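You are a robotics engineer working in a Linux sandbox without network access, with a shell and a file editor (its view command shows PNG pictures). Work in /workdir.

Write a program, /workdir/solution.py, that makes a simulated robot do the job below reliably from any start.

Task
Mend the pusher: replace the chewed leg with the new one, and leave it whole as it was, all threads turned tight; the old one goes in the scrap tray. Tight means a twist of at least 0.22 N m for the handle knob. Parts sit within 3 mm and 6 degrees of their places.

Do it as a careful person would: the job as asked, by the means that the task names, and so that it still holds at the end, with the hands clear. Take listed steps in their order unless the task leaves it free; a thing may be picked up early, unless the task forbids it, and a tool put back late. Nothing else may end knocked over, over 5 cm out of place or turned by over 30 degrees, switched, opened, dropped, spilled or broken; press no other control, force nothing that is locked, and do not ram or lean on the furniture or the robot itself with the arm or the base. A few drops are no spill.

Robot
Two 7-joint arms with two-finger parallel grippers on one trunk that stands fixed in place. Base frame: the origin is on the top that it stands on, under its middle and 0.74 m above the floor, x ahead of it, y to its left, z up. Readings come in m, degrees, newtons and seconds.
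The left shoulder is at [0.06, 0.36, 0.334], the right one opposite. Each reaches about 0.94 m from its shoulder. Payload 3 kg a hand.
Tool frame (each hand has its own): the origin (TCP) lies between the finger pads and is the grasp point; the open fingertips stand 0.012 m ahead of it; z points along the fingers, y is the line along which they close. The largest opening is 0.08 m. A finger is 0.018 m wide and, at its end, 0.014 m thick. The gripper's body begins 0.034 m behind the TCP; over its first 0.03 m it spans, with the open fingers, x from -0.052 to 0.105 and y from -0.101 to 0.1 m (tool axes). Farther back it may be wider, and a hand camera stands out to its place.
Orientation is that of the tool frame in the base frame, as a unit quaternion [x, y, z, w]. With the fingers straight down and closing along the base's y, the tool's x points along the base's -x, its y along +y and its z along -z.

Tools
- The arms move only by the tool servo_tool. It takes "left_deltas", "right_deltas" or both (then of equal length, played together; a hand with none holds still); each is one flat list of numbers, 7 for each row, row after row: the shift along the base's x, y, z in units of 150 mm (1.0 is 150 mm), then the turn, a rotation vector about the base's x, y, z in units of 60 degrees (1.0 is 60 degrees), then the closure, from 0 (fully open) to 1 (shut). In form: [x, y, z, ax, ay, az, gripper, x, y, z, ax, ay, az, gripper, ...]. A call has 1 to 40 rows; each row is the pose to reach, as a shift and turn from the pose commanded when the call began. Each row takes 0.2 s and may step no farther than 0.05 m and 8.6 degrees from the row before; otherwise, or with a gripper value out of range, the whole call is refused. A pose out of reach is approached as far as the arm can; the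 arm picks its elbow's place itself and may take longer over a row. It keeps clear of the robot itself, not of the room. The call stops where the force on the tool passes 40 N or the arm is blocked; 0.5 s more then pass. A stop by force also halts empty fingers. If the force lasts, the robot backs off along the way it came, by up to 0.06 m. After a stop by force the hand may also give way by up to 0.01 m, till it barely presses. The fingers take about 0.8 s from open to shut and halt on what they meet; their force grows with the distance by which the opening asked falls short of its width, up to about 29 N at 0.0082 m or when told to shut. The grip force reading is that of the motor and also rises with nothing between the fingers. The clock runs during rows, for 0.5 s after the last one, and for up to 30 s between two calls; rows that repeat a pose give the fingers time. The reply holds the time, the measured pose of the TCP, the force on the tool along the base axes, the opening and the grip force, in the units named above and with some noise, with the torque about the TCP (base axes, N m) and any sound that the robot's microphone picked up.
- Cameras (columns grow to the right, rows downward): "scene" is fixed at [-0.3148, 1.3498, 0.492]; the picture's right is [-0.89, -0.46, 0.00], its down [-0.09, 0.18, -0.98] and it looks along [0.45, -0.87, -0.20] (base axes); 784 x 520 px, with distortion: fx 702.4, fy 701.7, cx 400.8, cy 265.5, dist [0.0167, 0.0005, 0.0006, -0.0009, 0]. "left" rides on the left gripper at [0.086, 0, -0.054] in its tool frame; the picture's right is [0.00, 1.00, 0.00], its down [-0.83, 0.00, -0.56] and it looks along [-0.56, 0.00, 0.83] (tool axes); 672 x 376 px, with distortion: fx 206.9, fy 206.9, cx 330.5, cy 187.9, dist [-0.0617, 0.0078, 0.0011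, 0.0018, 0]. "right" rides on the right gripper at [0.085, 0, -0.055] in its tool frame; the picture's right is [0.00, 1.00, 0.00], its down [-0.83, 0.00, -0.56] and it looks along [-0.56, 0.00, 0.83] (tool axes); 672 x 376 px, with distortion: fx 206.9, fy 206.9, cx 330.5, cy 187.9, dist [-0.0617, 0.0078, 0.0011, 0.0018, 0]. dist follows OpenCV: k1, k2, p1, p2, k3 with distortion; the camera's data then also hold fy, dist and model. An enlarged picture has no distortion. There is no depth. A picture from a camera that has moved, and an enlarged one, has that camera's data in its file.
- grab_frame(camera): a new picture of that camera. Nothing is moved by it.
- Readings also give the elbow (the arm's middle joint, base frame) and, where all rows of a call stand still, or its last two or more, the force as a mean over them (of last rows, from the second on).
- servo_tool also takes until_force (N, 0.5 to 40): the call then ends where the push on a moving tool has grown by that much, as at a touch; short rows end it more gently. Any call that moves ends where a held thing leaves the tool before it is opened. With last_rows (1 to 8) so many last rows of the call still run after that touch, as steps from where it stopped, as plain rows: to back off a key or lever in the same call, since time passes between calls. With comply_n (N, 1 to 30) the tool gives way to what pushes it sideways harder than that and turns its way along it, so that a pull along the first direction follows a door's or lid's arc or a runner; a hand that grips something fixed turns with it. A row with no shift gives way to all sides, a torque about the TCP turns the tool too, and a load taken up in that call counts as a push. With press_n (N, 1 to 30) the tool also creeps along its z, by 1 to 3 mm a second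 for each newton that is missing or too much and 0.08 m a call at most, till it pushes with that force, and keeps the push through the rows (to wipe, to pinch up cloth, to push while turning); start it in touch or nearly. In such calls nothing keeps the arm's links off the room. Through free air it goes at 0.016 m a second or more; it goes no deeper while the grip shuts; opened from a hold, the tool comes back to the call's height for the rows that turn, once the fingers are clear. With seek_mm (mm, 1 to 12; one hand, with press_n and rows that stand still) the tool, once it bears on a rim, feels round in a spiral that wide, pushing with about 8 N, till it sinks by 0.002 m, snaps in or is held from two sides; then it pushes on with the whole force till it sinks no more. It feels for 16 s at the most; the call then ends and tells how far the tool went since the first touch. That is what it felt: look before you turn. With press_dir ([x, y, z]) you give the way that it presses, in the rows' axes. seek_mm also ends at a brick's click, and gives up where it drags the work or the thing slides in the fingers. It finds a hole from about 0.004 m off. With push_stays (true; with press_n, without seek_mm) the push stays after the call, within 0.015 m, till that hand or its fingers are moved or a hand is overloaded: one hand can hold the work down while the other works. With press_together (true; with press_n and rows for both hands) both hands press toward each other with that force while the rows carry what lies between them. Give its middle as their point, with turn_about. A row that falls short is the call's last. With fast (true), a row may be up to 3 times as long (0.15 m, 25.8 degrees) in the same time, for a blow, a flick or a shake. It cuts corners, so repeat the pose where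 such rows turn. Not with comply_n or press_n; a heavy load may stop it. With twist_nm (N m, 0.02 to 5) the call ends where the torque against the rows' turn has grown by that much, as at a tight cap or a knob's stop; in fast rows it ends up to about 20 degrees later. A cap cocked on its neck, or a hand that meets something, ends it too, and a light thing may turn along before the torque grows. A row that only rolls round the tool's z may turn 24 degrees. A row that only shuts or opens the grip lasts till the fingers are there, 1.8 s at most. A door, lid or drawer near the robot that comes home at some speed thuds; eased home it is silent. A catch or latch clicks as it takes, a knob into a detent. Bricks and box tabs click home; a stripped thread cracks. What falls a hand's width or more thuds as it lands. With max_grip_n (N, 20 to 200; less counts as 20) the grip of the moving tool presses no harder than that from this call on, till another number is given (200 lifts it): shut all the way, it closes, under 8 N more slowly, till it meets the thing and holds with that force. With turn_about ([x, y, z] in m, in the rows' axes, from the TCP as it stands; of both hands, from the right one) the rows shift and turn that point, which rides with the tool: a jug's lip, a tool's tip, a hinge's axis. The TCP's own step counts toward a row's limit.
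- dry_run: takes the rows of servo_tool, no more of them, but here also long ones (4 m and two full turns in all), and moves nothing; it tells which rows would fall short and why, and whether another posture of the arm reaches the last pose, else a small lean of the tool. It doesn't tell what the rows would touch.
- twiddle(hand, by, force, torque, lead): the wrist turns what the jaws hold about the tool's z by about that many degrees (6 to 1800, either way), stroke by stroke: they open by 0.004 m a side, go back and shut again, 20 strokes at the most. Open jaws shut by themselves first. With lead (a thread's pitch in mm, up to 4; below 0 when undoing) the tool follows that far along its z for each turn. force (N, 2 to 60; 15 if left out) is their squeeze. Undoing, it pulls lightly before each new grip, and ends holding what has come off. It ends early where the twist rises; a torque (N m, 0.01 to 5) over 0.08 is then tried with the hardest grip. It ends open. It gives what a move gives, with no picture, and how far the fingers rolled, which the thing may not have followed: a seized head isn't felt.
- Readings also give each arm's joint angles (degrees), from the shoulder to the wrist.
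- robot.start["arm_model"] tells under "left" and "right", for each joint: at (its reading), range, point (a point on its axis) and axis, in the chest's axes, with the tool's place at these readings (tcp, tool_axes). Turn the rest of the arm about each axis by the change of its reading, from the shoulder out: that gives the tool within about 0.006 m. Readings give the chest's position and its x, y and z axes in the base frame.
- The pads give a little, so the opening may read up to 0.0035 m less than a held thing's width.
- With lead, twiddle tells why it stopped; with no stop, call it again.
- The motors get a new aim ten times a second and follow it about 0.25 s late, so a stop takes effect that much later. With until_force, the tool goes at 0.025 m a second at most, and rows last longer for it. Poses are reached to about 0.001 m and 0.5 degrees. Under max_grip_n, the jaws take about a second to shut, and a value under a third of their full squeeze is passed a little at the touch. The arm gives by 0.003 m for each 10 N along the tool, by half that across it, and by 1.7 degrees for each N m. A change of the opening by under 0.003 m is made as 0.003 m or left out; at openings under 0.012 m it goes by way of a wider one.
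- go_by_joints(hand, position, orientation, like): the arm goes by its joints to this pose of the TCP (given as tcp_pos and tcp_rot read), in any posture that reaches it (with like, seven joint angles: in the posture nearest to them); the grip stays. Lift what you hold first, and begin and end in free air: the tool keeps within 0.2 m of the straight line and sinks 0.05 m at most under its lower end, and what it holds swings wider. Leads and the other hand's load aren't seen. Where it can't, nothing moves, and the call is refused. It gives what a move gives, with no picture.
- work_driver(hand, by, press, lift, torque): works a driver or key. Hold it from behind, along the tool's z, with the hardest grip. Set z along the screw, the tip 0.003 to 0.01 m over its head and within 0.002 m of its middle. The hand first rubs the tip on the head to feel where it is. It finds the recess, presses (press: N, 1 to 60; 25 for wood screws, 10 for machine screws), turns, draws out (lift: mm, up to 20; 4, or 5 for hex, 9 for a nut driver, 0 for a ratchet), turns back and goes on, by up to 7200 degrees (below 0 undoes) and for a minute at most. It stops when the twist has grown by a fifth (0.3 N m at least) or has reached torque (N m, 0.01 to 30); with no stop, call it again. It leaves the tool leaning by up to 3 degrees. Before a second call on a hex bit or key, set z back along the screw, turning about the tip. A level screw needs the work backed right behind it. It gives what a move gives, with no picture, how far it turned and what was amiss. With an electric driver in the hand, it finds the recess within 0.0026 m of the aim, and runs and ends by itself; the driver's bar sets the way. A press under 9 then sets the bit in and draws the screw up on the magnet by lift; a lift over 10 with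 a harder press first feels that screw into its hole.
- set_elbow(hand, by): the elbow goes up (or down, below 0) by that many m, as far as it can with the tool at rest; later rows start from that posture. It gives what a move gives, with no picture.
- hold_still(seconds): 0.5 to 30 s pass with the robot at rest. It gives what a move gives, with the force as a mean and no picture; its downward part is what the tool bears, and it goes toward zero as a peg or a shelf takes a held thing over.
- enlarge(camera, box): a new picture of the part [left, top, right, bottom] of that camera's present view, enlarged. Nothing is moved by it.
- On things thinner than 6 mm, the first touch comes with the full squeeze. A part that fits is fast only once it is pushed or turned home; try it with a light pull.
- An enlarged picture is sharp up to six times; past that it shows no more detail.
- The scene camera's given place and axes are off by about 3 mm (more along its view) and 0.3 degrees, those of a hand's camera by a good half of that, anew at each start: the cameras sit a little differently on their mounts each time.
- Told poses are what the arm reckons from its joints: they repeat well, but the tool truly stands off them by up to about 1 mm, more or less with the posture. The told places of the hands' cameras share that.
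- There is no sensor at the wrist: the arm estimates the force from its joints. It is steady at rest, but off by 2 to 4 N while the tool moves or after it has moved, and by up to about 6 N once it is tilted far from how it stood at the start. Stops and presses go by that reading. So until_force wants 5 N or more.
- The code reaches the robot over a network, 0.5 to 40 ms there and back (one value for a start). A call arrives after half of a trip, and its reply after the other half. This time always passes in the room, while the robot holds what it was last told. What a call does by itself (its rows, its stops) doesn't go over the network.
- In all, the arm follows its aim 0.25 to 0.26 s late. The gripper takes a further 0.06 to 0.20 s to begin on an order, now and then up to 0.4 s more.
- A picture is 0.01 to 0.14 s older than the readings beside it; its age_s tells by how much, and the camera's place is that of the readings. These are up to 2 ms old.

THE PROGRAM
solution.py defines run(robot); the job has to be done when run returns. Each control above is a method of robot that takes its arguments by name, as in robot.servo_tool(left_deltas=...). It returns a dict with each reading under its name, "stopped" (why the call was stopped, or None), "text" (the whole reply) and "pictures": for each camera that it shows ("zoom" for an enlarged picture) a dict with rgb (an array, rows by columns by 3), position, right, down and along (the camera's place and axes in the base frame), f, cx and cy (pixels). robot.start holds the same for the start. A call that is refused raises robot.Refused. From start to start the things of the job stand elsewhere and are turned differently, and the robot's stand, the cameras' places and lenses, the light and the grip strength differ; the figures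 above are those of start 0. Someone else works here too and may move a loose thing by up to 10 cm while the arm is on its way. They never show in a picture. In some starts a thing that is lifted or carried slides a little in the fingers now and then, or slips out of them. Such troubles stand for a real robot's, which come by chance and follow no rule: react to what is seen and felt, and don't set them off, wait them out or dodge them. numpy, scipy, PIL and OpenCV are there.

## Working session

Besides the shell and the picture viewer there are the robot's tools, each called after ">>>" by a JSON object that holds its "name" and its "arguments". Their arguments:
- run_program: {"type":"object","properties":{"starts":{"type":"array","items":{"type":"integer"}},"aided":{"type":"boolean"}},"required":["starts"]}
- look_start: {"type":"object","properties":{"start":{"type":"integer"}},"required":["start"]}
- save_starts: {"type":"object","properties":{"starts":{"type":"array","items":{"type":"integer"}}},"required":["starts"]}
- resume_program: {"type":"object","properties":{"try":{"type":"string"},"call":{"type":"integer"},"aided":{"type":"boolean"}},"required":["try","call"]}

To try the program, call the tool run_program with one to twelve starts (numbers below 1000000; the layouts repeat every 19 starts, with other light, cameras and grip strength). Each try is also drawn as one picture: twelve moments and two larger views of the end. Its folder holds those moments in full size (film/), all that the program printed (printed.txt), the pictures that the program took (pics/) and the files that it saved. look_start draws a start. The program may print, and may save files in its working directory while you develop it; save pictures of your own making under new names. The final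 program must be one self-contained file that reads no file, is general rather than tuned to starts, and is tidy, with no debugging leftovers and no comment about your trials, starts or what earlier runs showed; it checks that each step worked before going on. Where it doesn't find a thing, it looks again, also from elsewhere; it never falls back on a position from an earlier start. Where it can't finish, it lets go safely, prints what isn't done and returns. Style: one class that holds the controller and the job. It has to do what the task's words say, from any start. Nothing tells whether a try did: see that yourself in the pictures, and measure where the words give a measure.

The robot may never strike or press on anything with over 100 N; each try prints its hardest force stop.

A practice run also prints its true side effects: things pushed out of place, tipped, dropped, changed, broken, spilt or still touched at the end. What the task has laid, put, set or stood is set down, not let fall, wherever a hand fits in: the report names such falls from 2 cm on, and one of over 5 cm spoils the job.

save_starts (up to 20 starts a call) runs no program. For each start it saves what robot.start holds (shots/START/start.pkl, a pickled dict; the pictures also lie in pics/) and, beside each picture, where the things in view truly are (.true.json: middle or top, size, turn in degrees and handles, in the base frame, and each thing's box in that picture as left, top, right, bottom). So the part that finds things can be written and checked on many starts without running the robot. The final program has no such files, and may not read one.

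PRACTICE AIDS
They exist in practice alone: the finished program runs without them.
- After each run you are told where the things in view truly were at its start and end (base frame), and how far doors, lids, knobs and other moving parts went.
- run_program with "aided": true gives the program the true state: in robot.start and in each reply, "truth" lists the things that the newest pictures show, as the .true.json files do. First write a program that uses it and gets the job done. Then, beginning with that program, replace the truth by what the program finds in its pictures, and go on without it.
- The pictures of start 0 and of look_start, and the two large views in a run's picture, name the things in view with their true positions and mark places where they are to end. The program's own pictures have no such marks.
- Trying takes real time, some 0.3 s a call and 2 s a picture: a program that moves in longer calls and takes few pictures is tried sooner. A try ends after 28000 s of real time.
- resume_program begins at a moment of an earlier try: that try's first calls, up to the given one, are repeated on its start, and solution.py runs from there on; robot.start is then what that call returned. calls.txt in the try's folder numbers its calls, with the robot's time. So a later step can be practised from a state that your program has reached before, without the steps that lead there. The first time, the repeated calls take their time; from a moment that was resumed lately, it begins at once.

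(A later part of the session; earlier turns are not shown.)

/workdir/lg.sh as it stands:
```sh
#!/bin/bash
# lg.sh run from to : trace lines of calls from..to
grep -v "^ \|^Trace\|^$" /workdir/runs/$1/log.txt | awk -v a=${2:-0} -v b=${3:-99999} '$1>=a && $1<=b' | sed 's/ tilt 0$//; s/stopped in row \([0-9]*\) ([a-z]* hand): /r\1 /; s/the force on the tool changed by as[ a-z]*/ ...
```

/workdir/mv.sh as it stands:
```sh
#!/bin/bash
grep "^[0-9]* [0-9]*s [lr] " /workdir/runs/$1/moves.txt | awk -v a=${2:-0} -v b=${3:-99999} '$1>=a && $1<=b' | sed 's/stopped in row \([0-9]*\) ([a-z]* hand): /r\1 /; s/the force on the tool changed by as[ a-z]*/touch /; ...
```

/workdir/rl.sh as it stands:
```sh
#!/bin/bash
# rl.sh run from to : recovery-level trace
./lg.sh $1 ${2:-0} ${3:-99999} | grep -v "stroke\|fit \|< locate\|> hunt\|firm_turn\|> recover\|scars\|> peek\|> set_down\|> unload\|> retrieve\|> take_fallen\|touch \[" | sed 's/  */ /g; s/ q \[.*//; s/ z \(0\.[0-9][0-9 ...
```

```bash
cd /workdir; for c in 1651 1674 1722 1744 1926; do W=220 ./mv.sh 036_start16 $((c-2)) $c | sed 's/err.*gap/gap/' ; done;  ./rl.sh 036_start16 1640 1675 | grep choose; W=220 ./mv.sh 036_start16 1970 1985 | sed 's/err.*gap/gap/'; grep "DROP\|SETBACK" runs/036_start16/log.txt | head -5
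```

```text
1650 3030s r n18 5.7s to [ 0.252 -0.0108 0.0605] -126.6 gap 0.033 F [1.4, 1.4, 4.2] Tz -0.23 q [ 37 32 22 122 -6 73 12] {} 
1651 3031s r n9 1.3s to [ 0.252 -0.0108 0.0265] -126.6 gap 0.033 F [1.8, 1.7, 4.7] Tz -0.18 q [ 37 33 22 122 -7 72 12] {'until_force': 7} r4 touch ; the commanded pose now lies on the
1673 3077s r n18 4.9s to [0.2498 0.0103 0.0603] -136.6 gap 0.033 F [0.8, 0.6, 7.5] Tz -0.15 q [ 55 30 4 120 9 72 9] {} 
1674 3077s r n9 0.7s to [0.2498 0.0103 0.0263] -136.6 gap 0.033 F [0.9, 1.1, 6.4] Tz -0.01 q [ 55 30 4 120 9 73 9] {'until_force': 7} r1 touch ; the commanded pose now lies on the 
1721 3186s r n12 3.6s to [ 0.2323 -0.0148 0.0581] -117.5 gap 0.0332 F [1.9, 1.4, 5.5] Tz -0.19 q [ 62 28 1 125 0 72 1] {} 
1722 3188s r n9 2.5s to [ 0.2323 -0.0148 0.0241] -117.5 gap 0.0332 F [1.8, 0.9, 5.5] Tz -0.19 q [ 63 33 0 124 0 68 1] {'until_force': 7} r9 touch ; the commanded pose now lies on the r
1743 3232s r n12 3.6s to [ 0.2495 -0.0125 0.0584] -129.9 gap 0.033 F [0.3, 1.8, 6.0] Tz 0.04 q [ 56 30 3 123 5 73 6] {} 
1744 3233s r n9 1.5s to [ 0.2495 -0.0125 0.0244] -129.9 gap 0.033 F [1.4, 1.5, 4.7] Tz -0.17 q [ 56 31 3 123 5 71 6] {'until_force': 7} r5 touch ; the commanded pose now lies on the 
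1924 3608s r n17 4.6s to [ 0.2535 -0.0318 0.0606] -118.9 gap 0.033 F [2.8, 1.8, 4.4] Tz -0.14 q [ 40 30 20 125 -10 73 7] {} 
1925 3610s r n9 2.4s to [ 0.2535 -0.0318 0.0266] -118.9 gap 0.033 F [2.4, 1.3, 5.2] Tz 0.07 q [ 40 34 19 124 -12 70 8] {'until_force': 7} 
1926 3611s r n6 1.2s to [ 0.2535 -0.0318 0.0156] -118.9 gap 0.033 F [2.2, 1.0, 5.9] Tz -0.09 q [ 40 35 19 124 -12 69 9] {'until_force': 7} r3 touch ; the commanded pose now lies on the
1648 3024s < choose second knob right cost 1.8 goal [0.26 0. ] -23
1671 3072s < choose second knob right cost 1.4 goal [0.26 0.02] -89
1970 3709s l n1 1.7s to [ 0.2453 -0.0512 0.0178] 66.7 gap 0.0332 F [2.0, 1.1, 1.5] Tz 0.24 q [ 62 26 5 136 -27 30 -22] {} 
1971 3710s l n5 1.5s to [ 0.2454 -0.0512 0.0528] 66.6 gap 0.0332 F [0.8, -0.6, -0.8] Tz 0.11 q [ 60 21 7 137 -24 35 -26] {} 
1974 3719s l n33 8.7s to [0.2515 0.0045 0.061 ] -158.6 gap 0.0332 F [0.9, -0.9, -0.1] Tz 0.01 q [144 39 -61 153 17 16 91] {} 
1975 3721s l n9 2.3s to [0.2515 0.0045 0.027 ] -158.6 gap 0.0332 F [2.8, 0.0, 0.9] Tz 0.27 q [134 41 -52 151 14 12 95] {'until_force': 7} 
1976 3722s l n6 1.4s to [0.2515 0.0045 0.016 ] -158.6 gap 0.0332 F [1.3, -0.4, 2.2] Tz 0.27 q [133 41 -51 151 14 11 95] {'until_force': 7} r4 touch ; the commanded pose now lies on the r
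1977 3724s l n1 1.1s to [0.2512 0.0042 0.0226] -158.9 gap 0.0462 F [1.8, -0.4, 0.9] Tz 0.27 q [133 41 -51 151 14 11 95] {} 
1978 3725s l n2 1.0s to [0.2512 0.0042 0.0926] -158.9 gap 0.0462 F [2.4, -1.0, 0.3] Tz 0.09 q [150 34 -70 155 10 20 93] {} 
1980 3726s l n3 1.4s to [0.2514 0.0042 0.2 ] -158.9 gap 0.08 F [1.9, -0.4, -0.4] Tz 0.13 q [164 26 -88 156 -8 27 104] {} 
1982 3735s l n11 2.7s to [0.2517 0.004 0.141 ] -158.7 gap 0.08 F [2.1, 0.8, 0.2] Tz 0.04 q [-13 -10 78 155 21 28 68] {} 
1983 3736s l n2 1.0s to [0.2518 0.0041 0.2 ] -158.7 gap 0.08 F [2.6, 1.2, 1.1] Tz 0.01 q [ 3 -23 62 153 31 43 60] {} 
1985 3741s l n23 5.5s to [0.28 0.79 0.4 ] -162.1 gap 0.08 F [0.9, 0.0, 0.9] Tz 0.01 q [-59 -14 -4 123 -1 70 -44] {} 
249 392s   SETBACK the second knob slipped out of the fingers
366 646s   SETBACK the second knob slipped out of the fingers
432 800s   SETBACK the fingers landed on the second knob
478 911s   SETBACK the second knob slipped out of the fingers
531 1030s    DROP handle z 51
```

```bash
cd /workdir; W=125 ./rl.sh 036_start16 240 525 | grep -v "settled"; W=200 ./mv.sh 036_start16 243 250 | sed 's/err.*gap/gap/; s/q \[.*\] {/{/';  W=200 ./mv.sh 036_start16 362 366 | sed 's/err.*gap/gap/; s/q \[.*\] {/{/'; W=200 ./mv.sh 036_start16 474 478 | sed 's/err.*gap/gap/; s/q \[.*\] {/{/'
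```

```text
247 387s < choose second knob right cost 0.5 goal [0.26 0.02] -172
249 392s SETBACK the second knob slipped out of the fingers
261 409s located second knob True at [103. -65. 15.] yaw 113 tilt 62 err -0.8 -2.1 0.7 31.5 tilt 63
267 429s < close_in second knob None gap 0.0342 38.2 z0.018
269 430s < choose second knob right cost 1.1 goal [ 0.26 -0.06] 21
273 440s < lower -0.001 gap 0.0336 37.8 z0.019
287 466s located second knob True at [159. -88. 15.] yaw 84 tilt 87 err 2.2 0.3 0.4 35.6 tilt 90
293 489s < close_in second knob None gap 0.0332 38.5 z0.015
295 490s < choose second knob left cost 2.1 goal [ 0.26 -0.04] -68
299 499s < lower -0.0 gap 0.0332 38.0 z0.018
310 515s located second knob True at [151. -79. 16.] yaw 28 tilt 94 err -0.3 -1.4 1.4 30.8 tilt 90
316 540s < close_in second knob None gap 0.0332 38.1 z0.016
318 541s < choose second knob left cost 3.0 goal [0.22 0. ] -4
322 550s < lower 0.0018 gap 0.0332 37.6 z0.019
333 566s located second knob True at [ 106. -126. 16.] yaw 64 tilt 88 err 0.1 -1.5 1.3 -33.2 tilt 90
339 591s < close_in second knob None gap 0.0332 37.9 z0.016
341 592s < choose second knob left cost 2.1 goal [ 0.26 -0.04] -28
345 600s < lower 0.0012 gap 0.0332 38.1 z0.019
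356 616s located second knob True at [152. -79. 15.] yaw 32 tilt 91 err -0.2 -0.8 1.3 34.5 tilt 90
362 640s < close_in second knob None gap 0.0332 37.8 z0.016
364 642s < choose second knob left cost 3.5 goal [0.24 0. ] 0
366 642s stop: r15 the held thing left the tool; the comma [0.2468 0.014 0.0587] F [0.4, -1.2, 1.3] Tz 0.06
366 646s SETBACK the second knob slipped out of the fingers
378 664s located second knob True at [ 56. -89. 12.] yaw -138 tilt 178 err -0.9 2.5 0.4 -1.8 tilt 180
386 696s < close_in second knob None gap 0.0332 38.1 z0.015
388 697s < choose second knob right cost 2.4 goal [ 0.3 -0.06] -140
392 709s < lower 0.0065 gap 0.0332 38.3 z0.029
403 726s located second knob True at [199. -49. 13.] yaw 24 tilt 179 err -1.8 -0.2 -1.4 0.7 tilt 180
409 748s < close_in second knob None gap 0.0332 38.0 z0.013
411 750s < choose second knob right cost 4.1 goal [0.22 0.02] 82
415 761s < lower 0.0021 gap 0.0332 38.0 z 0.02
426 775s located second knob True at [ 111. -139. 13.] yaw 172 tilt 179 err -0.8 -0.6 -0.7 0.1 tilt 180
432 798s stop: r8 the arm was blocked (hand on something [0.2189 0.0161 0.0368] F [1.3, 0.6, 3.5] Tz 0.05
432 800s SETBACK the fingers landed on the second knob
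445 827s located second knob True at [ 112. -139. 12.] yaw 100 tilt 178 err 1.1 1.0 0.4 0.5 tilt 180
452 852s < close_in second knob None gap 0.0332 37.7 z0.017
454 854s < choose second knob left cost 2.4 goal [ 0.26 -0.04] 9
458 864s < lower 0.0022 gap 0.0332 37.6 z0.020
470 885s located second knob True at [162. -96. 12.] yaw -166 tilt 64 err -0.9 -2.7 0.2 -0.3 tilt 63
477 910s < close_in second knob None gap 0.0336 37.9 z0.017
478 911s SETBACK the second knob slipped out of the fingers
490 931s located second knob True at [ 124. -113. 16.] yaw -25 tilt 88 err -1.6 1.6 -0.4 0.6 tilt 90
499 964s < close_in second knob None gap 0.0334 37.9 z0.016
501 965s < choose second knob right cost 0.6 goal [ 0.26 -0.04] -86
505 976s < lower -0.0002 gap 0.0334 37.7 z0.020
519 1004s located second knob True at [163. -92. 12.] yaw -52 tilt 3 err -2.4 0.2 -0.2 -0.2
519 1004s > take_off second knob l
519 1004s > take_off handle l
520 1004s < choose handle left cost 2.9 goal [0.56 0.22] -2
520 1004s > pick handle l
243 384s r n7 3.7s to [0.3564 0.0217 0.094 ] -146.0 gap 0.0323 F [0.9, 1.7, -0.1] Tz -0.09 {} 
244 386s r n5 1.6s to [0.3564 0.0217 0.0943] -38.0 gap 0.0323 F [1.7, 0.7, 1.3] Tz 0.17 {} 
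245 387s r n5 1.6s to [0.3563 0.0216 0.1145] -38.0 gap 0.0323 F [1.7, 2.0, 1.2] Tz -0.17 {} 
249 392s r n16 4.4s to [0.2595 0.0201 0.0365] -158.2 gap 0.0258 F [1.2, 0.4, -0.1] Tz -0.03 {} 
250 393s r n1 1.1s to [0.2595 0.0201 0.0365] -158.1 gap 0.0422 F [1.9, 1.1, 0.7] Tz -0.02 {} 
362 640s l n1 1.1s to [ 0.283 -0.026 0.0159] 32.0 gap 0.0332 F [0.0, -0.4, 1.6] Tz 0.26 {} 
363 642s l n5 1.6s to [ 0.2829 -0.0262 0.0509] 32.0 gap 0.0332 F [-0.4, 0.3, 1.0] Tz 0.01 {} 
366 646s l n15 4.6s to [0.2474 0.0147 0.0583] 63.4 gap 0.0 F [0.4, -1.2, 1.3] Tz 0.06 {} r15 the held thing left the tool; the commanded
475 906s l n4 1.4s to [ 0.2663 -0.0385 0.0669] -175.2 gap 0.047 F [-0.2, 0.6, 1.6] Tz 0.16 {} 
476 908s l n10 2.5s to [ 0.2663 -0.0385 0.0169] -175.2 gap 0.047 F [0.8, 0.7, 2.4] Tz 0.18 {'until_force': 9} 
477 910s l n1 1.2s to [ 0.2662 -0.0386 0.0169] -175.3 gap 0.0336 F [0.8, 0.5, 2.2] Tz 0.18 {} 
478 911s l n5 1.5s to [ 0.2663 -0.0385 0.0519] -175.2 gap 0.0275 F [0.7, 1.1, -0.3] Tz 0.13 {} 
```

```bash
cd /workdir; ls; wc -l src/*.py; cat build.sh
```

```text
base.py
build.sh
col.py
dl.py
drops.py
e1.py
e2.py
e3.py
e4.py
e5.py
e6.py
e7.py
e8.py
e9.py
ed.py
fake.py
ik.py
lay.py
lg.sh
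mont.py
mv.sh
pics
pr.sh
rl.sh
runs
shot.py
shots
solution.py
src
stall.py
start0
t1.py
t10.py
t11.py
t12.py
t13.py
t14.py
t15.py
t16.py
t17.py
t18.py
t19.py
t2.py
t20.py
t3.py
t4.py
t5.py
t6.py
t7.py
t8.py
t9.py
t_col.py
t_plot.py
tmp
vl.py
walk.py
  207 src/a_geom.py
  237 src/b_vision.py
 1270 src/c_job.py
   90 src/dev.py
 1804 total
#!/bin/bash
# build.sh [dev]: assemble solution.py
cd /workdir; cat src/a_geom.py src/b_vision.py src/c_job.py > solution.py
[ "$1" = dev ] && cat src/dev.py >> solution.py
python -c "import solution" && wc -l solution.py
```

```bash
cd /workdir; cat src/a_geom.py
```

```text
"""Mend the pusher: swap its chewed leg for the new one and screw it together again."""

from contextlib import suppress
from itertools import product
from types import SimpleNamespace

import cv2
import numpy as np
from scipy import ndimage
from scipy.spatial import ConvexHull
from scipy.spatial.transform import Rotation

HANDS = ("left", "right")
OTHER = {"left": "right", "right": "left"}
SIDE = {"left": 1, "right": -1}
DOWN = np.diag([1.0, -1.0, -1.0, 1.0])  # turns an upright frame into a tool with its fingers down

# Colours, as bounds on log(red / green), log(green / blue), log(red) and the first less the
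# second, each against the table's; and how gently a colour's likeness fades at its bounds.
TABLE, ORANGE, LIGHT_WOOD, DARK_WOOD, BLACK, RED, GREY, BRASS = range(8)
COLOURS = np.array([
    [(-0.09, -0.12, -1.3, -9.00), (0.12, 0.16, 9.0, 0.07)],
    [(0.33, 0.22, -1.4, -9.00), (0.80, 9.00, 9.0, 9.00)],
    [(0.13, -0.06, -1.1, 0.00), (0.42, 0.36, 9.0, 9.00)],
    [(0.01, -0.22, -1.7, 0.07), (0.45, 0.22, 9.0, 9.00)],
    [(-9.00, -9.00, -9.0, -9.00), (0.08, 0.02, -0.6, 9.00)],
    [(0.42, -9.00, -9.0, -9.00), (9.00, 0.08, 9.0, 9.00)],
    [(-9.00, -9.00, -0.9, -9.00), (0.02, -0.10, 9.0, 9.00)],
    [(-0.14, 0.05, -0.9, -9.00), (0.25, 9.00, 9.0, 9.00)]], np.float32)
FADE = np.array([0.06, 0.1, 0.3, 0.06], np.float32)

# Maps of the table are indexed [x, y].
CELL = 0.005
MAP_X, MAP_Y = np.arange(-0.2, 0.85, CELL), np.arange(-0.8, 0.8, CELL)
GRID = np.stack(np.meshgrid(MAP_X, MAP_Y, [0.0], indexing="ij"), axis=-1)[:, :, 0]


def frame(x=0.0, y=0.0, z=0.0, yaw=0.0):
    """The 4 x 4 pose at (x, y, z), turned by yaw degrees about the vertical; or an array of them."""
    x, y, z, yaw = np.broadcast_arrays(x, y, z, np.radians(yaw))
    pose = np.zeros(x.shape + (4, 4)) + np.eye(4)
    pose[..., :3, 3] = np.stack([x, y, z], axis=-1)
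    pose[..., 0, 0] = pose[..., 1, 1] = np.cos(yaw)
    pose[..., 1, 0], pose[..., 0, 1] = np.sin(yaw), -np.sin(yaw)
    return pose


def nudge(step):
    """The pose that shifts by step[:3] and turns by the rotation vector step[3:]."""
    pose = np.eye(4)
    pose[:3, :3] = Rotation.from_rotvec(step[3:]).as_matrix()
    pose[:3, 3] = step[:3]
    return pose


def offset(origin, pose):
    """The step that leads from origin to pose, in the axes of origin."""
    between = np.linalg.inv(origin) @ pose
    return np.r_[between[:3, 3], Rotation.from_matrix(between[:3, :3]).as_rotvec()]


def carry(pose, points):
    return points @ pose[:3, :3].T + pose[:3, 3]


def azimuth(vector):
    return np.degrees(np.arctan2(vector[..., 1], vector[..., 0]))


def heading(pose):
    return azimuth(pose[..., :3, 0])


def tilt(pose):
    return np.degrees(np.arccos(np.clip(pose[2, 2], -1, 1)))


def rolled(degrees):
    return nudge([0, 0, 0, np.radians(degrees), 0, 0])


def wrap(angle, low=-180.0):
    return (angle - low) % 360 + low


def solid(corners, colour):
    """A convex piece, from its corners in mm: its face planes, and spots along its edges."""
    corners = np.array(corners, float) / 1000
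    hull = ConvexHull(corners)
    spots, ways = [], []
    for face, neighbours in enumerate(hull.neighbors):
        for other in neighbours:
            if other > face and hull.equations[face, :3] @ hull.equations[other, :3] < 0.99999:
                a, b = corners[np.intersect1d(hull.simplices[face], hull.simplices[other])]
                length = np.linalg.norm(b - a)
                count = int(np.ceil(length / (0.004 if length > 0.05 else 0.0025)))
                spots += [a + (b - a) * (i + 0.5) / count for i in range(count)]
                ways += [(b - a) / length] * count
    return SimpleNamespace(corners=corners, planes=np.unique(hull.equations.round(7), axis=0),
                           spots=np.array(spots), ways=np.array(ways), colour=colour)


def prism(outline, bottom, top, colour):
    return solid([(x, y, z) for x, y in outline for z in (bottom, top)], colour)


def block(xs, ys, zs, colour):
    return prism([(x, y) for x in xs for y in ys], *zs, colour)


def circle(x, y, radius, sides=12):
    radius *= 2 / (1 + np.cos(np.pi / sides))
    return [(x + radius * np.cos(a), y + radius * np.sin(a))
            for a in np.arange(sides) * 2 * np.pi / sides]


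def finger_shape(gap):
    """The hand in its tool frame, a little oversize, with the fingers this far apart."""
    inner = 500 * gap - 2
    fingers = [solid([(x, side * (inner + y), z) for x in (-12, 12)
                      for y, z in ((0, 14), (18, 14), (18, -8), (0, -8))]
                     + [(x, side * (inner + y), -36) for x in (-14, 14) for y in (8, 34)], GREY)
               for side in (-1, 1)]
    return fingers + [block((-40, 24), (-105, 105), (-50, -31), GREY)]


# Each part stands on z = 0 of its own frame, with x along its length. Sizes are in mm.
LEG = ([block((-110, 110), (-6.5, 6.5), (2, 43), ORANGE),
        block((-105, 105), (-4, 4), (0, 2), BLACK)]
       + [prism([(x - 8, 6.4), (x + 8, 6.4), (x + 11, 16.3), (x - 11, 16.3)], 8, 28.1, ORANGE)
          for x in (-45, 45)])
CHEWED_LEG = LEG + [solid([(x, y, z) for y in (-6.7, -6.4) for x, z in (
    (-99, 2), (-99, 15), (-80, 21), (-30, 25), (30, 26), (58, 22), (85, 15), (85, 2))], BLACK)]
SOLE = ([block((-120, 120), (-16, 16), (0, 28), TABLE)]
        + [solid([(*xy, z) for radius, z in ((3.8, 46), (3.8, 76), (2.8, 77))
                  for xy in circle(x, 0, radius)], GREY) for x in (-98, 98)])
RISER = [block((-119.8, 119.8), (-15, 15), (0, 26), DARK_WOOD)]
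HANDLE = [block((-119.8, 119.8), (-15, 15), (0, 10), LIGHT_WOOD)] + [
    solid([(x, y, z) for x, z in outline for y in (-10.5, 10.5)], LIGHT_WOOD) for outline in (
        [(-50.5, 54), (-46, 68), (-34, 75.5), (34, 75.5), (46, 68), (50.5, 54)],
        [(-54, 9), (-50.5, 55), (-35, 55), (-38, 9)],
        [(54, 9), (50.5, 55), (35, 55), (38, 9)],
        [(-50, 9), (-50, 21), (50, 21), (50, 9)])]
KNOB = [prism(circle(0, 0, 10.3), 0.3, 12, BLACK),
        *(prism(circle(0, 0, 6.1), z, z + 0.5, BRASS) for z in (0, 24.5))] + [
    prism([(r * np.cos(np.radians(lobe + a)), r * np.sin(np.radians(lobe + a)))
           for r, a in ((0, 0), (13.7, -36), (17, -8), (17.4, 0), (17, 8), (13.7, 36))],
          11, 24.3, BLACK) for lobe in range(0, 360, 72)]
TRAY = [block((-132, 132), (-40, 40), (0, 4), RED)] + [
    prism([(sx * x, sy * y) for x, y in outline for sx in xs for sy in ys], 0, 30, RED)
    for side in (-1, 1) for outline, xs, ys in (
        ([(132, 39.5), (128.5, 42.5)], (-1, 1), [side]),
        ([(135, 36), (133, 40.5), (132, 40.5)], [side], (-1, 1)))]

SHAPES = {"sole": SOLE, "good leg": LEG, "old leg": CHEWED_LEG, "new leg": LEG, "riser": RISER,
          "handle": HANDLE, "first knob": KNOB, "second knob": KNOB, "tray": TRAY}
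# Where each part belongs, in the frame of the sole.
SEATS = {"sole": frame(), "good leg": frame(y=0.0225, yaw=180), "old leg": frame(y=-0.0225),
         "new leg": frame(y=-0.0225), "riser": frame(z=0.028), "handle": frame(z=0.054),
         "first knob": frame(x=-0.098, z=0.064), "second knob": frame(x=0.098, z=0.064)}


def spots_on(shape):
    return np.vstack([piece.spots for piece in shape])


def grounded(shape, pose):
    """The pose at the height where the shape just touches the table."""
    return frame(z=-min(carry(pose, piece.corners)[:, 2].min() for piece in shape)) @ pose


def within(shape, points, margin):
    return np.any([(points @ piece.planes[:, :3].T + piece.planes[:, 3]).max(axis=1) < margin
                   for piece in shape], axis=0)


def cast(scene, origins, rays):
    """For each ray: how far off it first meets a (shape, pose) of the scene, and what colour."""
    depth, colour = np.full(len(rays), np.inf), np.full(len(rays), TABLE)
    for shape, pose in scene:
        start, way = carry(np.linalg.inv(pose), origins), rays @ pose[:3, :3]
        for piece in shape:
            rate = way @ piece.planes[:, :3].T + 1e-12
            reach = -(start @ piece.planes[:, :3].T + piece.planes[:, 3]) / rate
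            enter = np.where(rate < 0, reach, -np.inf).max(axis=1)
            leave = np.where(rate > 0, reach, np.inf).min(axis=1)
            first = (0 < enter) & (enter < leave) & (enter < depth)
            depth[first], colour[first] = enter[first], piece.colour
    return depth, colour


def project(view, points):
    """The pixels of points in a view; what lies behind or far beside it lands off the picture."""
    seen = (points - view.camera[:3, 3]) @ view.camera[:3, :3]
    x, y = np.moveaxis(seen[..., :2] / np.maximum(seen[..., 2:], 1e-4), -1, 0).clip(-2.5, 2.5)
    k1, k2, p1, p2, k3 = view.distortion
    r = x * x + y * y
    gain = 1 + r * (k1 + r * (k2 + r * k3))
    bent = np.stack([x * gain + 2 * p1 * x * y + p2 * (r + 2 * x * x),
                     y * gain + 2 * p2 * x * y + p1 * (r + 2 * y * y)], axis=-1)
    return bent * view.focus + view.centre


def sample(image, pixels):
    """The image's values at a 2-d array of pixels; zero off the picture."""
    return cv2.remap(image, pixels.astype(np.float32), None, cv2.INTER_LINEAR)
```

```bash
cd /workdir; cat src/b_vision.py
```

```text
def log_colour(rgb):
    red, green, blue = np.moveaxis(np.log(rgb + 8), -1, 0)
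    return np.stack([red - green, green - blue, red, red - 2 * green + blue], axis=-1)


def likeness(view, rgb, colour):
    """How well, from 0 to 1, colours out of a view match a material."""
    shade = log_colour(rgb) - view.table
    inside = np.minimum(shade - COLOURS[colour, 0], COLOURS[colour, 1] - shade)
    return np.clip(0.5 + inside / FADE, 0, 1).min(axis=-1)


def make_view(picture, tool, gap, mount):
    """A hand camera's picture with its corrected pose, the table's colour and the hand masked."""
    camera = np.eye(4)
    camera[:3] = np.transpose([picture[key] for key in ("right", "down", "along", "position")])
    rgb = cv2.GaussianBlur(picture["rgb"].astype(np.float32), (0, 0), 0.6)
    shade = log_colour(rgb[::2, ::2]).reshape(-1, 4)
    table = np.array([0.19, 0.28, 5.0, -0.09])
    for spread in ((0.13, 0.14, 0.8, 0.12), (0.05, 0.07, 0.8, 0.06)):
        near = (abs(shade - table) < spread).all(axis=1)
        table = np.median(shade[near], axis=0) if near.any() else table
    view = SimpleNamespace(camera=camera @ mount, rgb=rgb, table=table,
                           distortion=picture.get("dist", np.zeros(5)),
                           focus=np.array([picture["f"], picture.get("fy", picture["f"])]),
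                           centre=np.array([picture["cx"], picture["cy"]]),
                           clear=np.ones(rgb.shape[:2], np.float32))
    return masked(view, [(finger_shape(gap), tool)])


def masked(view, scene, margin=0):
    """The view without what the scene covers in it, and so many pixels around that."""
    clear = np.ones_like(view.clear)
    for shape, pose in scene:
        for piece in shape:
            outline = project(view, carry(pose, np.vstack([piece.corners, piece.spots])))
            cv2.fillConvexPoly(clear, cv2.convexHull(outline.round().astype(np.int32)), 0)
    clear = view.clear * cv2.erode(clear, np.ones((2 * margin + 1,) * 2))
    return SimpleNamespace(**{**vars(view), "clear": clear})


def evidence(views, points, colour):
    """For each view and each point of a grid: its likeness to a material, and if it is seen."""
    pixels = [project(view, points) for view in views]
    return (np.array([likeness(view, sample(view.rgb, at), colour)
                      for view, at in zip(views, pixels)]),
            np.array([sample(view.clear, at) > 0.99 for view, at in zip(views, pixels)]))


def unlike_table(views, points):
    """Where no view that sees a point of a grid shows plain table there, free of any edge."""
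    match, seen = evidence(views, points, TABLE)
    contrast = [sample(cv2.morphologyEx(np.log(view.rgb[..., 1] + 8), cv2.MORPH_GRADIENT,
                                        np.ones((3, 3))), project(view, points)) for view in views]
    return seen.any(axis=0) & ~((match * seen > 0.5) & (np.array(contrast) < 0.12)).any(axis=0)


def top_view(scene, xs, ys):
    """The height and the colour of a scene seen from straight above, indexed [x, y]."""
    above = np.stack(np.meshgrid(xs, ys, [1.0], indexing="ij"), axis=-1).reshape(-1, 3)
    depth, colour = cast(scene, above, np.tile([0.0, 0.0, -1.0], (len(above), 1)))
    return np.maximum(1 - depth, 0).reshape(len(xs), -1), colour.reshape(len(xs), -1)


def search(views, scene, low, high, yaws, count):
    """The likeliest places of a scene on the table between two corners, by its top faces."""
    cell = 0.003
    span = cell * np.arange(-52, 53)
    height, colour = top_view(scene, span, span)
    level = np.round(height / 0.012)
    xs, ys = (np.arange(a - 0.15, b + 0.15, cell) for a, b in zip(low, high))
    layers = []
    for tint, step in sorted(set(zip(colour[height > 0], level[height > 0]))):
        face = (colour == tint) & (level == step)
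        if tint != TABLE and face.sum() > 60:
            rim = ndimage.binary_dilation(face, iterations=4) & (colour != tint)
            grid = np.stack(np.meshgrid(xs, ys, [height[face].mean()], indexing="ij"), axis=-1)
            match, seen = evidence(views, grid[:, :, 0], tint)
            agreed = ((match * seen).sum(axis=0) / np.maximum(seen.sum(axis=0), 1)) ** 2
            layers.append((np.float32(face / face.sum() - rim / rim.sum()), np.float32(agreed)))
    scores = np.zeros((len(yaws), len(xs), len(ys)), np.float32)
    for score, yaw in zip(scores, yaws):
        turn = cv2.getRotationMatrix2D((52, 52), yaw, 1)
        for stencil, match in layers:
            score += cv2.filter2D(match, -1, cv2.warpAffine(stencil, turn, stencil.shape))
    scores = scores[:, 50:-50, 50:-50]
    places = []
    for _ in range(count):
        k, i, j = np.unravel_index(scores.argmax(), scores.shape)
        places.append(frame(xs[50 + i], ys[50 + j], 0, yaws[k]))
        scores[:, max(i - 6, 0):i + 7, max(j - 6, 0):j + 7] = -1
    return places


def search_fallen(views, shape, others, ceiling):
    """Likely poses of a shape that lies anyhow under a height map: its colour fills it in all views."""
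    colour, rng = shape[0].colour, np.random.default_rng(0)
    grid = np.stack(np.meshgrid(MAP_X, MAP_Y, np.arange(0.0025, 0.15, CELL), indexing="ij"), axis=-1)
    free = grid[..., 2] < ceiling[..., None]
    points = grid[free]
    match, seen = (a.reshape(len(views), -1)[:, :len(points)] for a in evidence(
        views, np.resize(points, (len(points) // 1000 + 1, 1000, 3)), colour))
    likely = (match * seen > 0.5).any(axis=0)
    for shown, view in zip(seen, views):
        eye = view.camera[:3, 3]
        depth, tint = cast(others, eye, points[likely] - eye)
        shown[likely] &= (depth > 1) & (tint != colour)
    filled = np.zeros(free.shape)
    filled[free] = 1e-9 + likely * ((match * seen).sum(axis=0) / (seen.sum(axis=0) + 0.3)) ** 3

    spots = spots_on(shape)
    probes = rng.uniform(spots.min(axis=0) - 0.012, spots.max(axis=0) + 0.012, (4000, 3))
    probes = np.vstack([probes[within(shape, probes, 0)][:100],
                        probes[within(shape, probes, 0.012) & ~within(shape, probes, 0.005)][:100]])
    middle = probes[:100].mean(axis=0)

    def poses(trials):
        result = frame(*trials[:, :3].T)
        result[:, :3, :3] = Rotation.from_euler("xyz", trials[:, 3:], degrees=True).as_matrix()
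        return result @ frame(*-middle)

    def score(trials):
        placed = poses(trials)
        cells = np.round((probes @ np.swapaxes(placed[:, :3, :3], 1, 2) + placed[:, None, :3, 3]
                          - grid[0, 0, 0]) / CELL).astype(int)
        value = filled.flat[np.ravel_multi_index(np.moveaxis(cells, -1, 0), free.shape, "clip")]
        value[cells[..., 2] < 0] = 0
        return value[:, :100].mean(axis=1) - 0.6 * value[:, 100:].mean(axis=1)

    found = []
    for roll in range(-180, 180, 45):
        for yaw in (0, 180):
            seeds = rng.choice(points, 1000, p=filled[free] / filled.sum())
            trials = np.c_[seeds, rng.uniform((roll - 22, -15, yaw - 90), (roll + 22, 15, yaw + 90),
                                              (1000, 3))]
            for spread in np.geomspace(1, 0.1, 16):
                best = trials[np.argsort(-score(trials))[:int(4 + 50 * spread)]]
                trials = np.vstack([best, best[rng.integers(len(best), size=250)] + spread
                                    * rng.normal(0, (0.012, 0.012, 0.008, 10, 5, 10), (250, 6))])
            found.append(poses(best[:1])[0])
    return found


def model_edges(view, moving, others):
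    """Spots on the moving shapes' edges where the view should show a change of colour."""
    pieces = [(piece, pose) for shape, pose in moving for piece in shape]
    spots = np.vstack([carry(pose, piece.spots) for piece, pose in pieces])
    ways = np.vstack([piece.ways @ pose[:3, :3].T for piece, pose in pieces])
    own = np.concatenate([np.full(len(piece.spots), piece.colour) for piece, _ in pieces])
    eye = view.camera[:3, 3]
    rays = spots - eye
    across = np.cross(rays, ways)
    distance = np.linalg.norm(rays, axis=1)
    keep = ((sample(view.clear, project(view, spots)[None])[0] > 0.99)
            & (np.linalg.norm(across, axis=1) > 0.3 * distance))
    keep[keep] = cast(moving + others, eye, rays[keep])[0] > 1 - 0.0007 / distance[keep]
    spots, ways, own, rays, across = (a[keep] for a in (spots, ways, own, rays, across))
    across *= (distance[keep] / view.focus[0] / np.linalg.norm(across, axis=1))[:, None]
    far_a, a, b, far_b = (cast(moving + others, eye, rays + side * across)[1]
                          for side in (-1.8, -0.4, 0.4, 1.8))
    keep = (a != b) & (a == far_a) & (b == far_b) & ((a == own) | (b == own))
    return spots[keep], ways[keep], across[keep], a[keep], b[keep]


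def measure_edges(view, moving, others, reach):
    """Seek each model edge in the picture, up to reach pixels across it.

    Gives the spots, the pixels that each moves across its edge per metre, the pixels by which
    the picture's edge lies off, and how clear that edge is, from 0 to 1.
    """
    spots, ways, across, before, after = model_edges(view, moving, others)
    if not len(spots):
        return np.zeros((0, 3)), np.zeros((0, 3)), np.zeros(0), np.zeros(0)
    pixels = project(view, spots)
    slope = np.stack([(project(view, spots + 1e-5 * axis) - pixels) / 1e-5
                      for axis in np.eye(3)], axis=-1)
    normal = np.einsum("nij,nj->ni", slope, ways)[:, ::-1] * [1, -1]
    normal /= np.linalg.norm(normal, axis=1, keepdims=True)
    normal *= np.sign(np.einsum("ni,nij,nj->n", normal, slope, across))[:, None]
    steps = np.arange(-reach - 3, reach + 3.1, 0.5)
    line = pixels[:, None] + steps[:, None] * normal[:, None]
    rgb = sample(view.rgb, line)
    lean = likeness(view, rgb, after[:, None]) - likeness(view, rgb, before[:, None])
    jump = ndimage.correlate1d(lean, np.array([-1, -1, -1, -1, 0, 1, 1, 1, 1]) / 8, axis=1)
    change = np.linalg.norm(ndimage.correlate1d(np.log(rgb + 8), [-1, 0, 0, 0, 1], axis=1), axis=2)
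    hidden = ndimage.minimum_filter1d(sample(view.clear, line), 7, axis=1) < 0.99
    merit = (jump + 0.5 * np.minimum(change, 0.5) - 0.2 * abs(steps) / reach - 9 * hidden)[:, 6:-6]
    rows, best = np.arange(len(spots))[:, None], merit.argmax(axis=1) + 6
    around = rgb[rows, best[:, None] + np.arange(-4, 5)]
    contrast = around[:, -1] - around[:, 0]
    share = (np.einsum("nkc,nc->nk", around - around[:, :1], contrast)
             / ((contrast ** 2).sum(axis=1, keepdims=True) + 1e-3))
    miss = steps[best] + 2.25 - 0.5 * share.clip(0, 1).sum(axis=1)
    strength = np.clip(2.5 * jump[rows[:, 0], best], 0, 1)
    shown = ~hidden[:, len(steps) // 2]
    pull = np.einsum("ni,nij->nj", normal, slope)
    return spots[shown], pull[shown], miss[shown], strength[shown]


def motion_rows(spots, pull, pose):
    """How the spots move across their edges for a step in the axes of pose."""
    return np.hstack([pull @ pose[:3, :3], np.cross(spots - pose[:3, 3], pull) @ pose[:3, :3]])


def fit(views, scene, others, pose, slack, reaches, mount_slack=(1e-9,) * 6):
    """Move a scene from pose, as far as the slack of each axis allows, onto its pictured edges.

    Gives the pose, the share of edges found in the worst seen direction, and the correction
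    of the camera's mount.
    """
    spread = np.r_[slack, mount_slack]
    step = np.zeros(12)
    for reach in reaches:
        here, mount = pose @ nudge(step[:6]), nudge(step[6:])
        moving = [(shape, here @ seat) for shape, seat in scene]
        rows, misses, strengths = [], [], []
        for view in views:
            view = SimpleNamespace(**{**vars(view), "camera": view.camera @ mount})
            spots, pull, miss, strength = measure_edges(view, moving, others, reach)
            rows.append(np.hstack([motion_rows(spots, pull, here),
                                   -motion_rows(spots, pull, view.camera)]) * spread)
            misses.append(miss)
            strengths.append(strength)
        rows, miss, strength = np.vstack(rows), np.concatenate(misses), np.concatenate(strengths)
        change = np.zeros(12)
        for scale in np.geomspace(reach, max(0.5, reach / 6), 6):
            weight = 0.5 * strength / (1 + ((miss - rows @ change) / scale) ** 2)
            change = np.linalg.solve((rows.T * weight) @ rows + np.eye(12),
                                     (rows.T * weight) @ miss - step / spread)
        step += change * spread
    found = (strength > 0.5) & (abs(miss - rows @ change) < 1.2)
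    telling = (rows[:, :2] / spread[:2]) ** 2
    telling /= telling.sum(axis=1, keepdims=True) + 1e-9
    support = ((found @ telling ** 2) / ((telling ** 2).sum(axis=0) + 1)).min()
    return pose @ nudge(step[:6]), support, nudge(step[6:])
```

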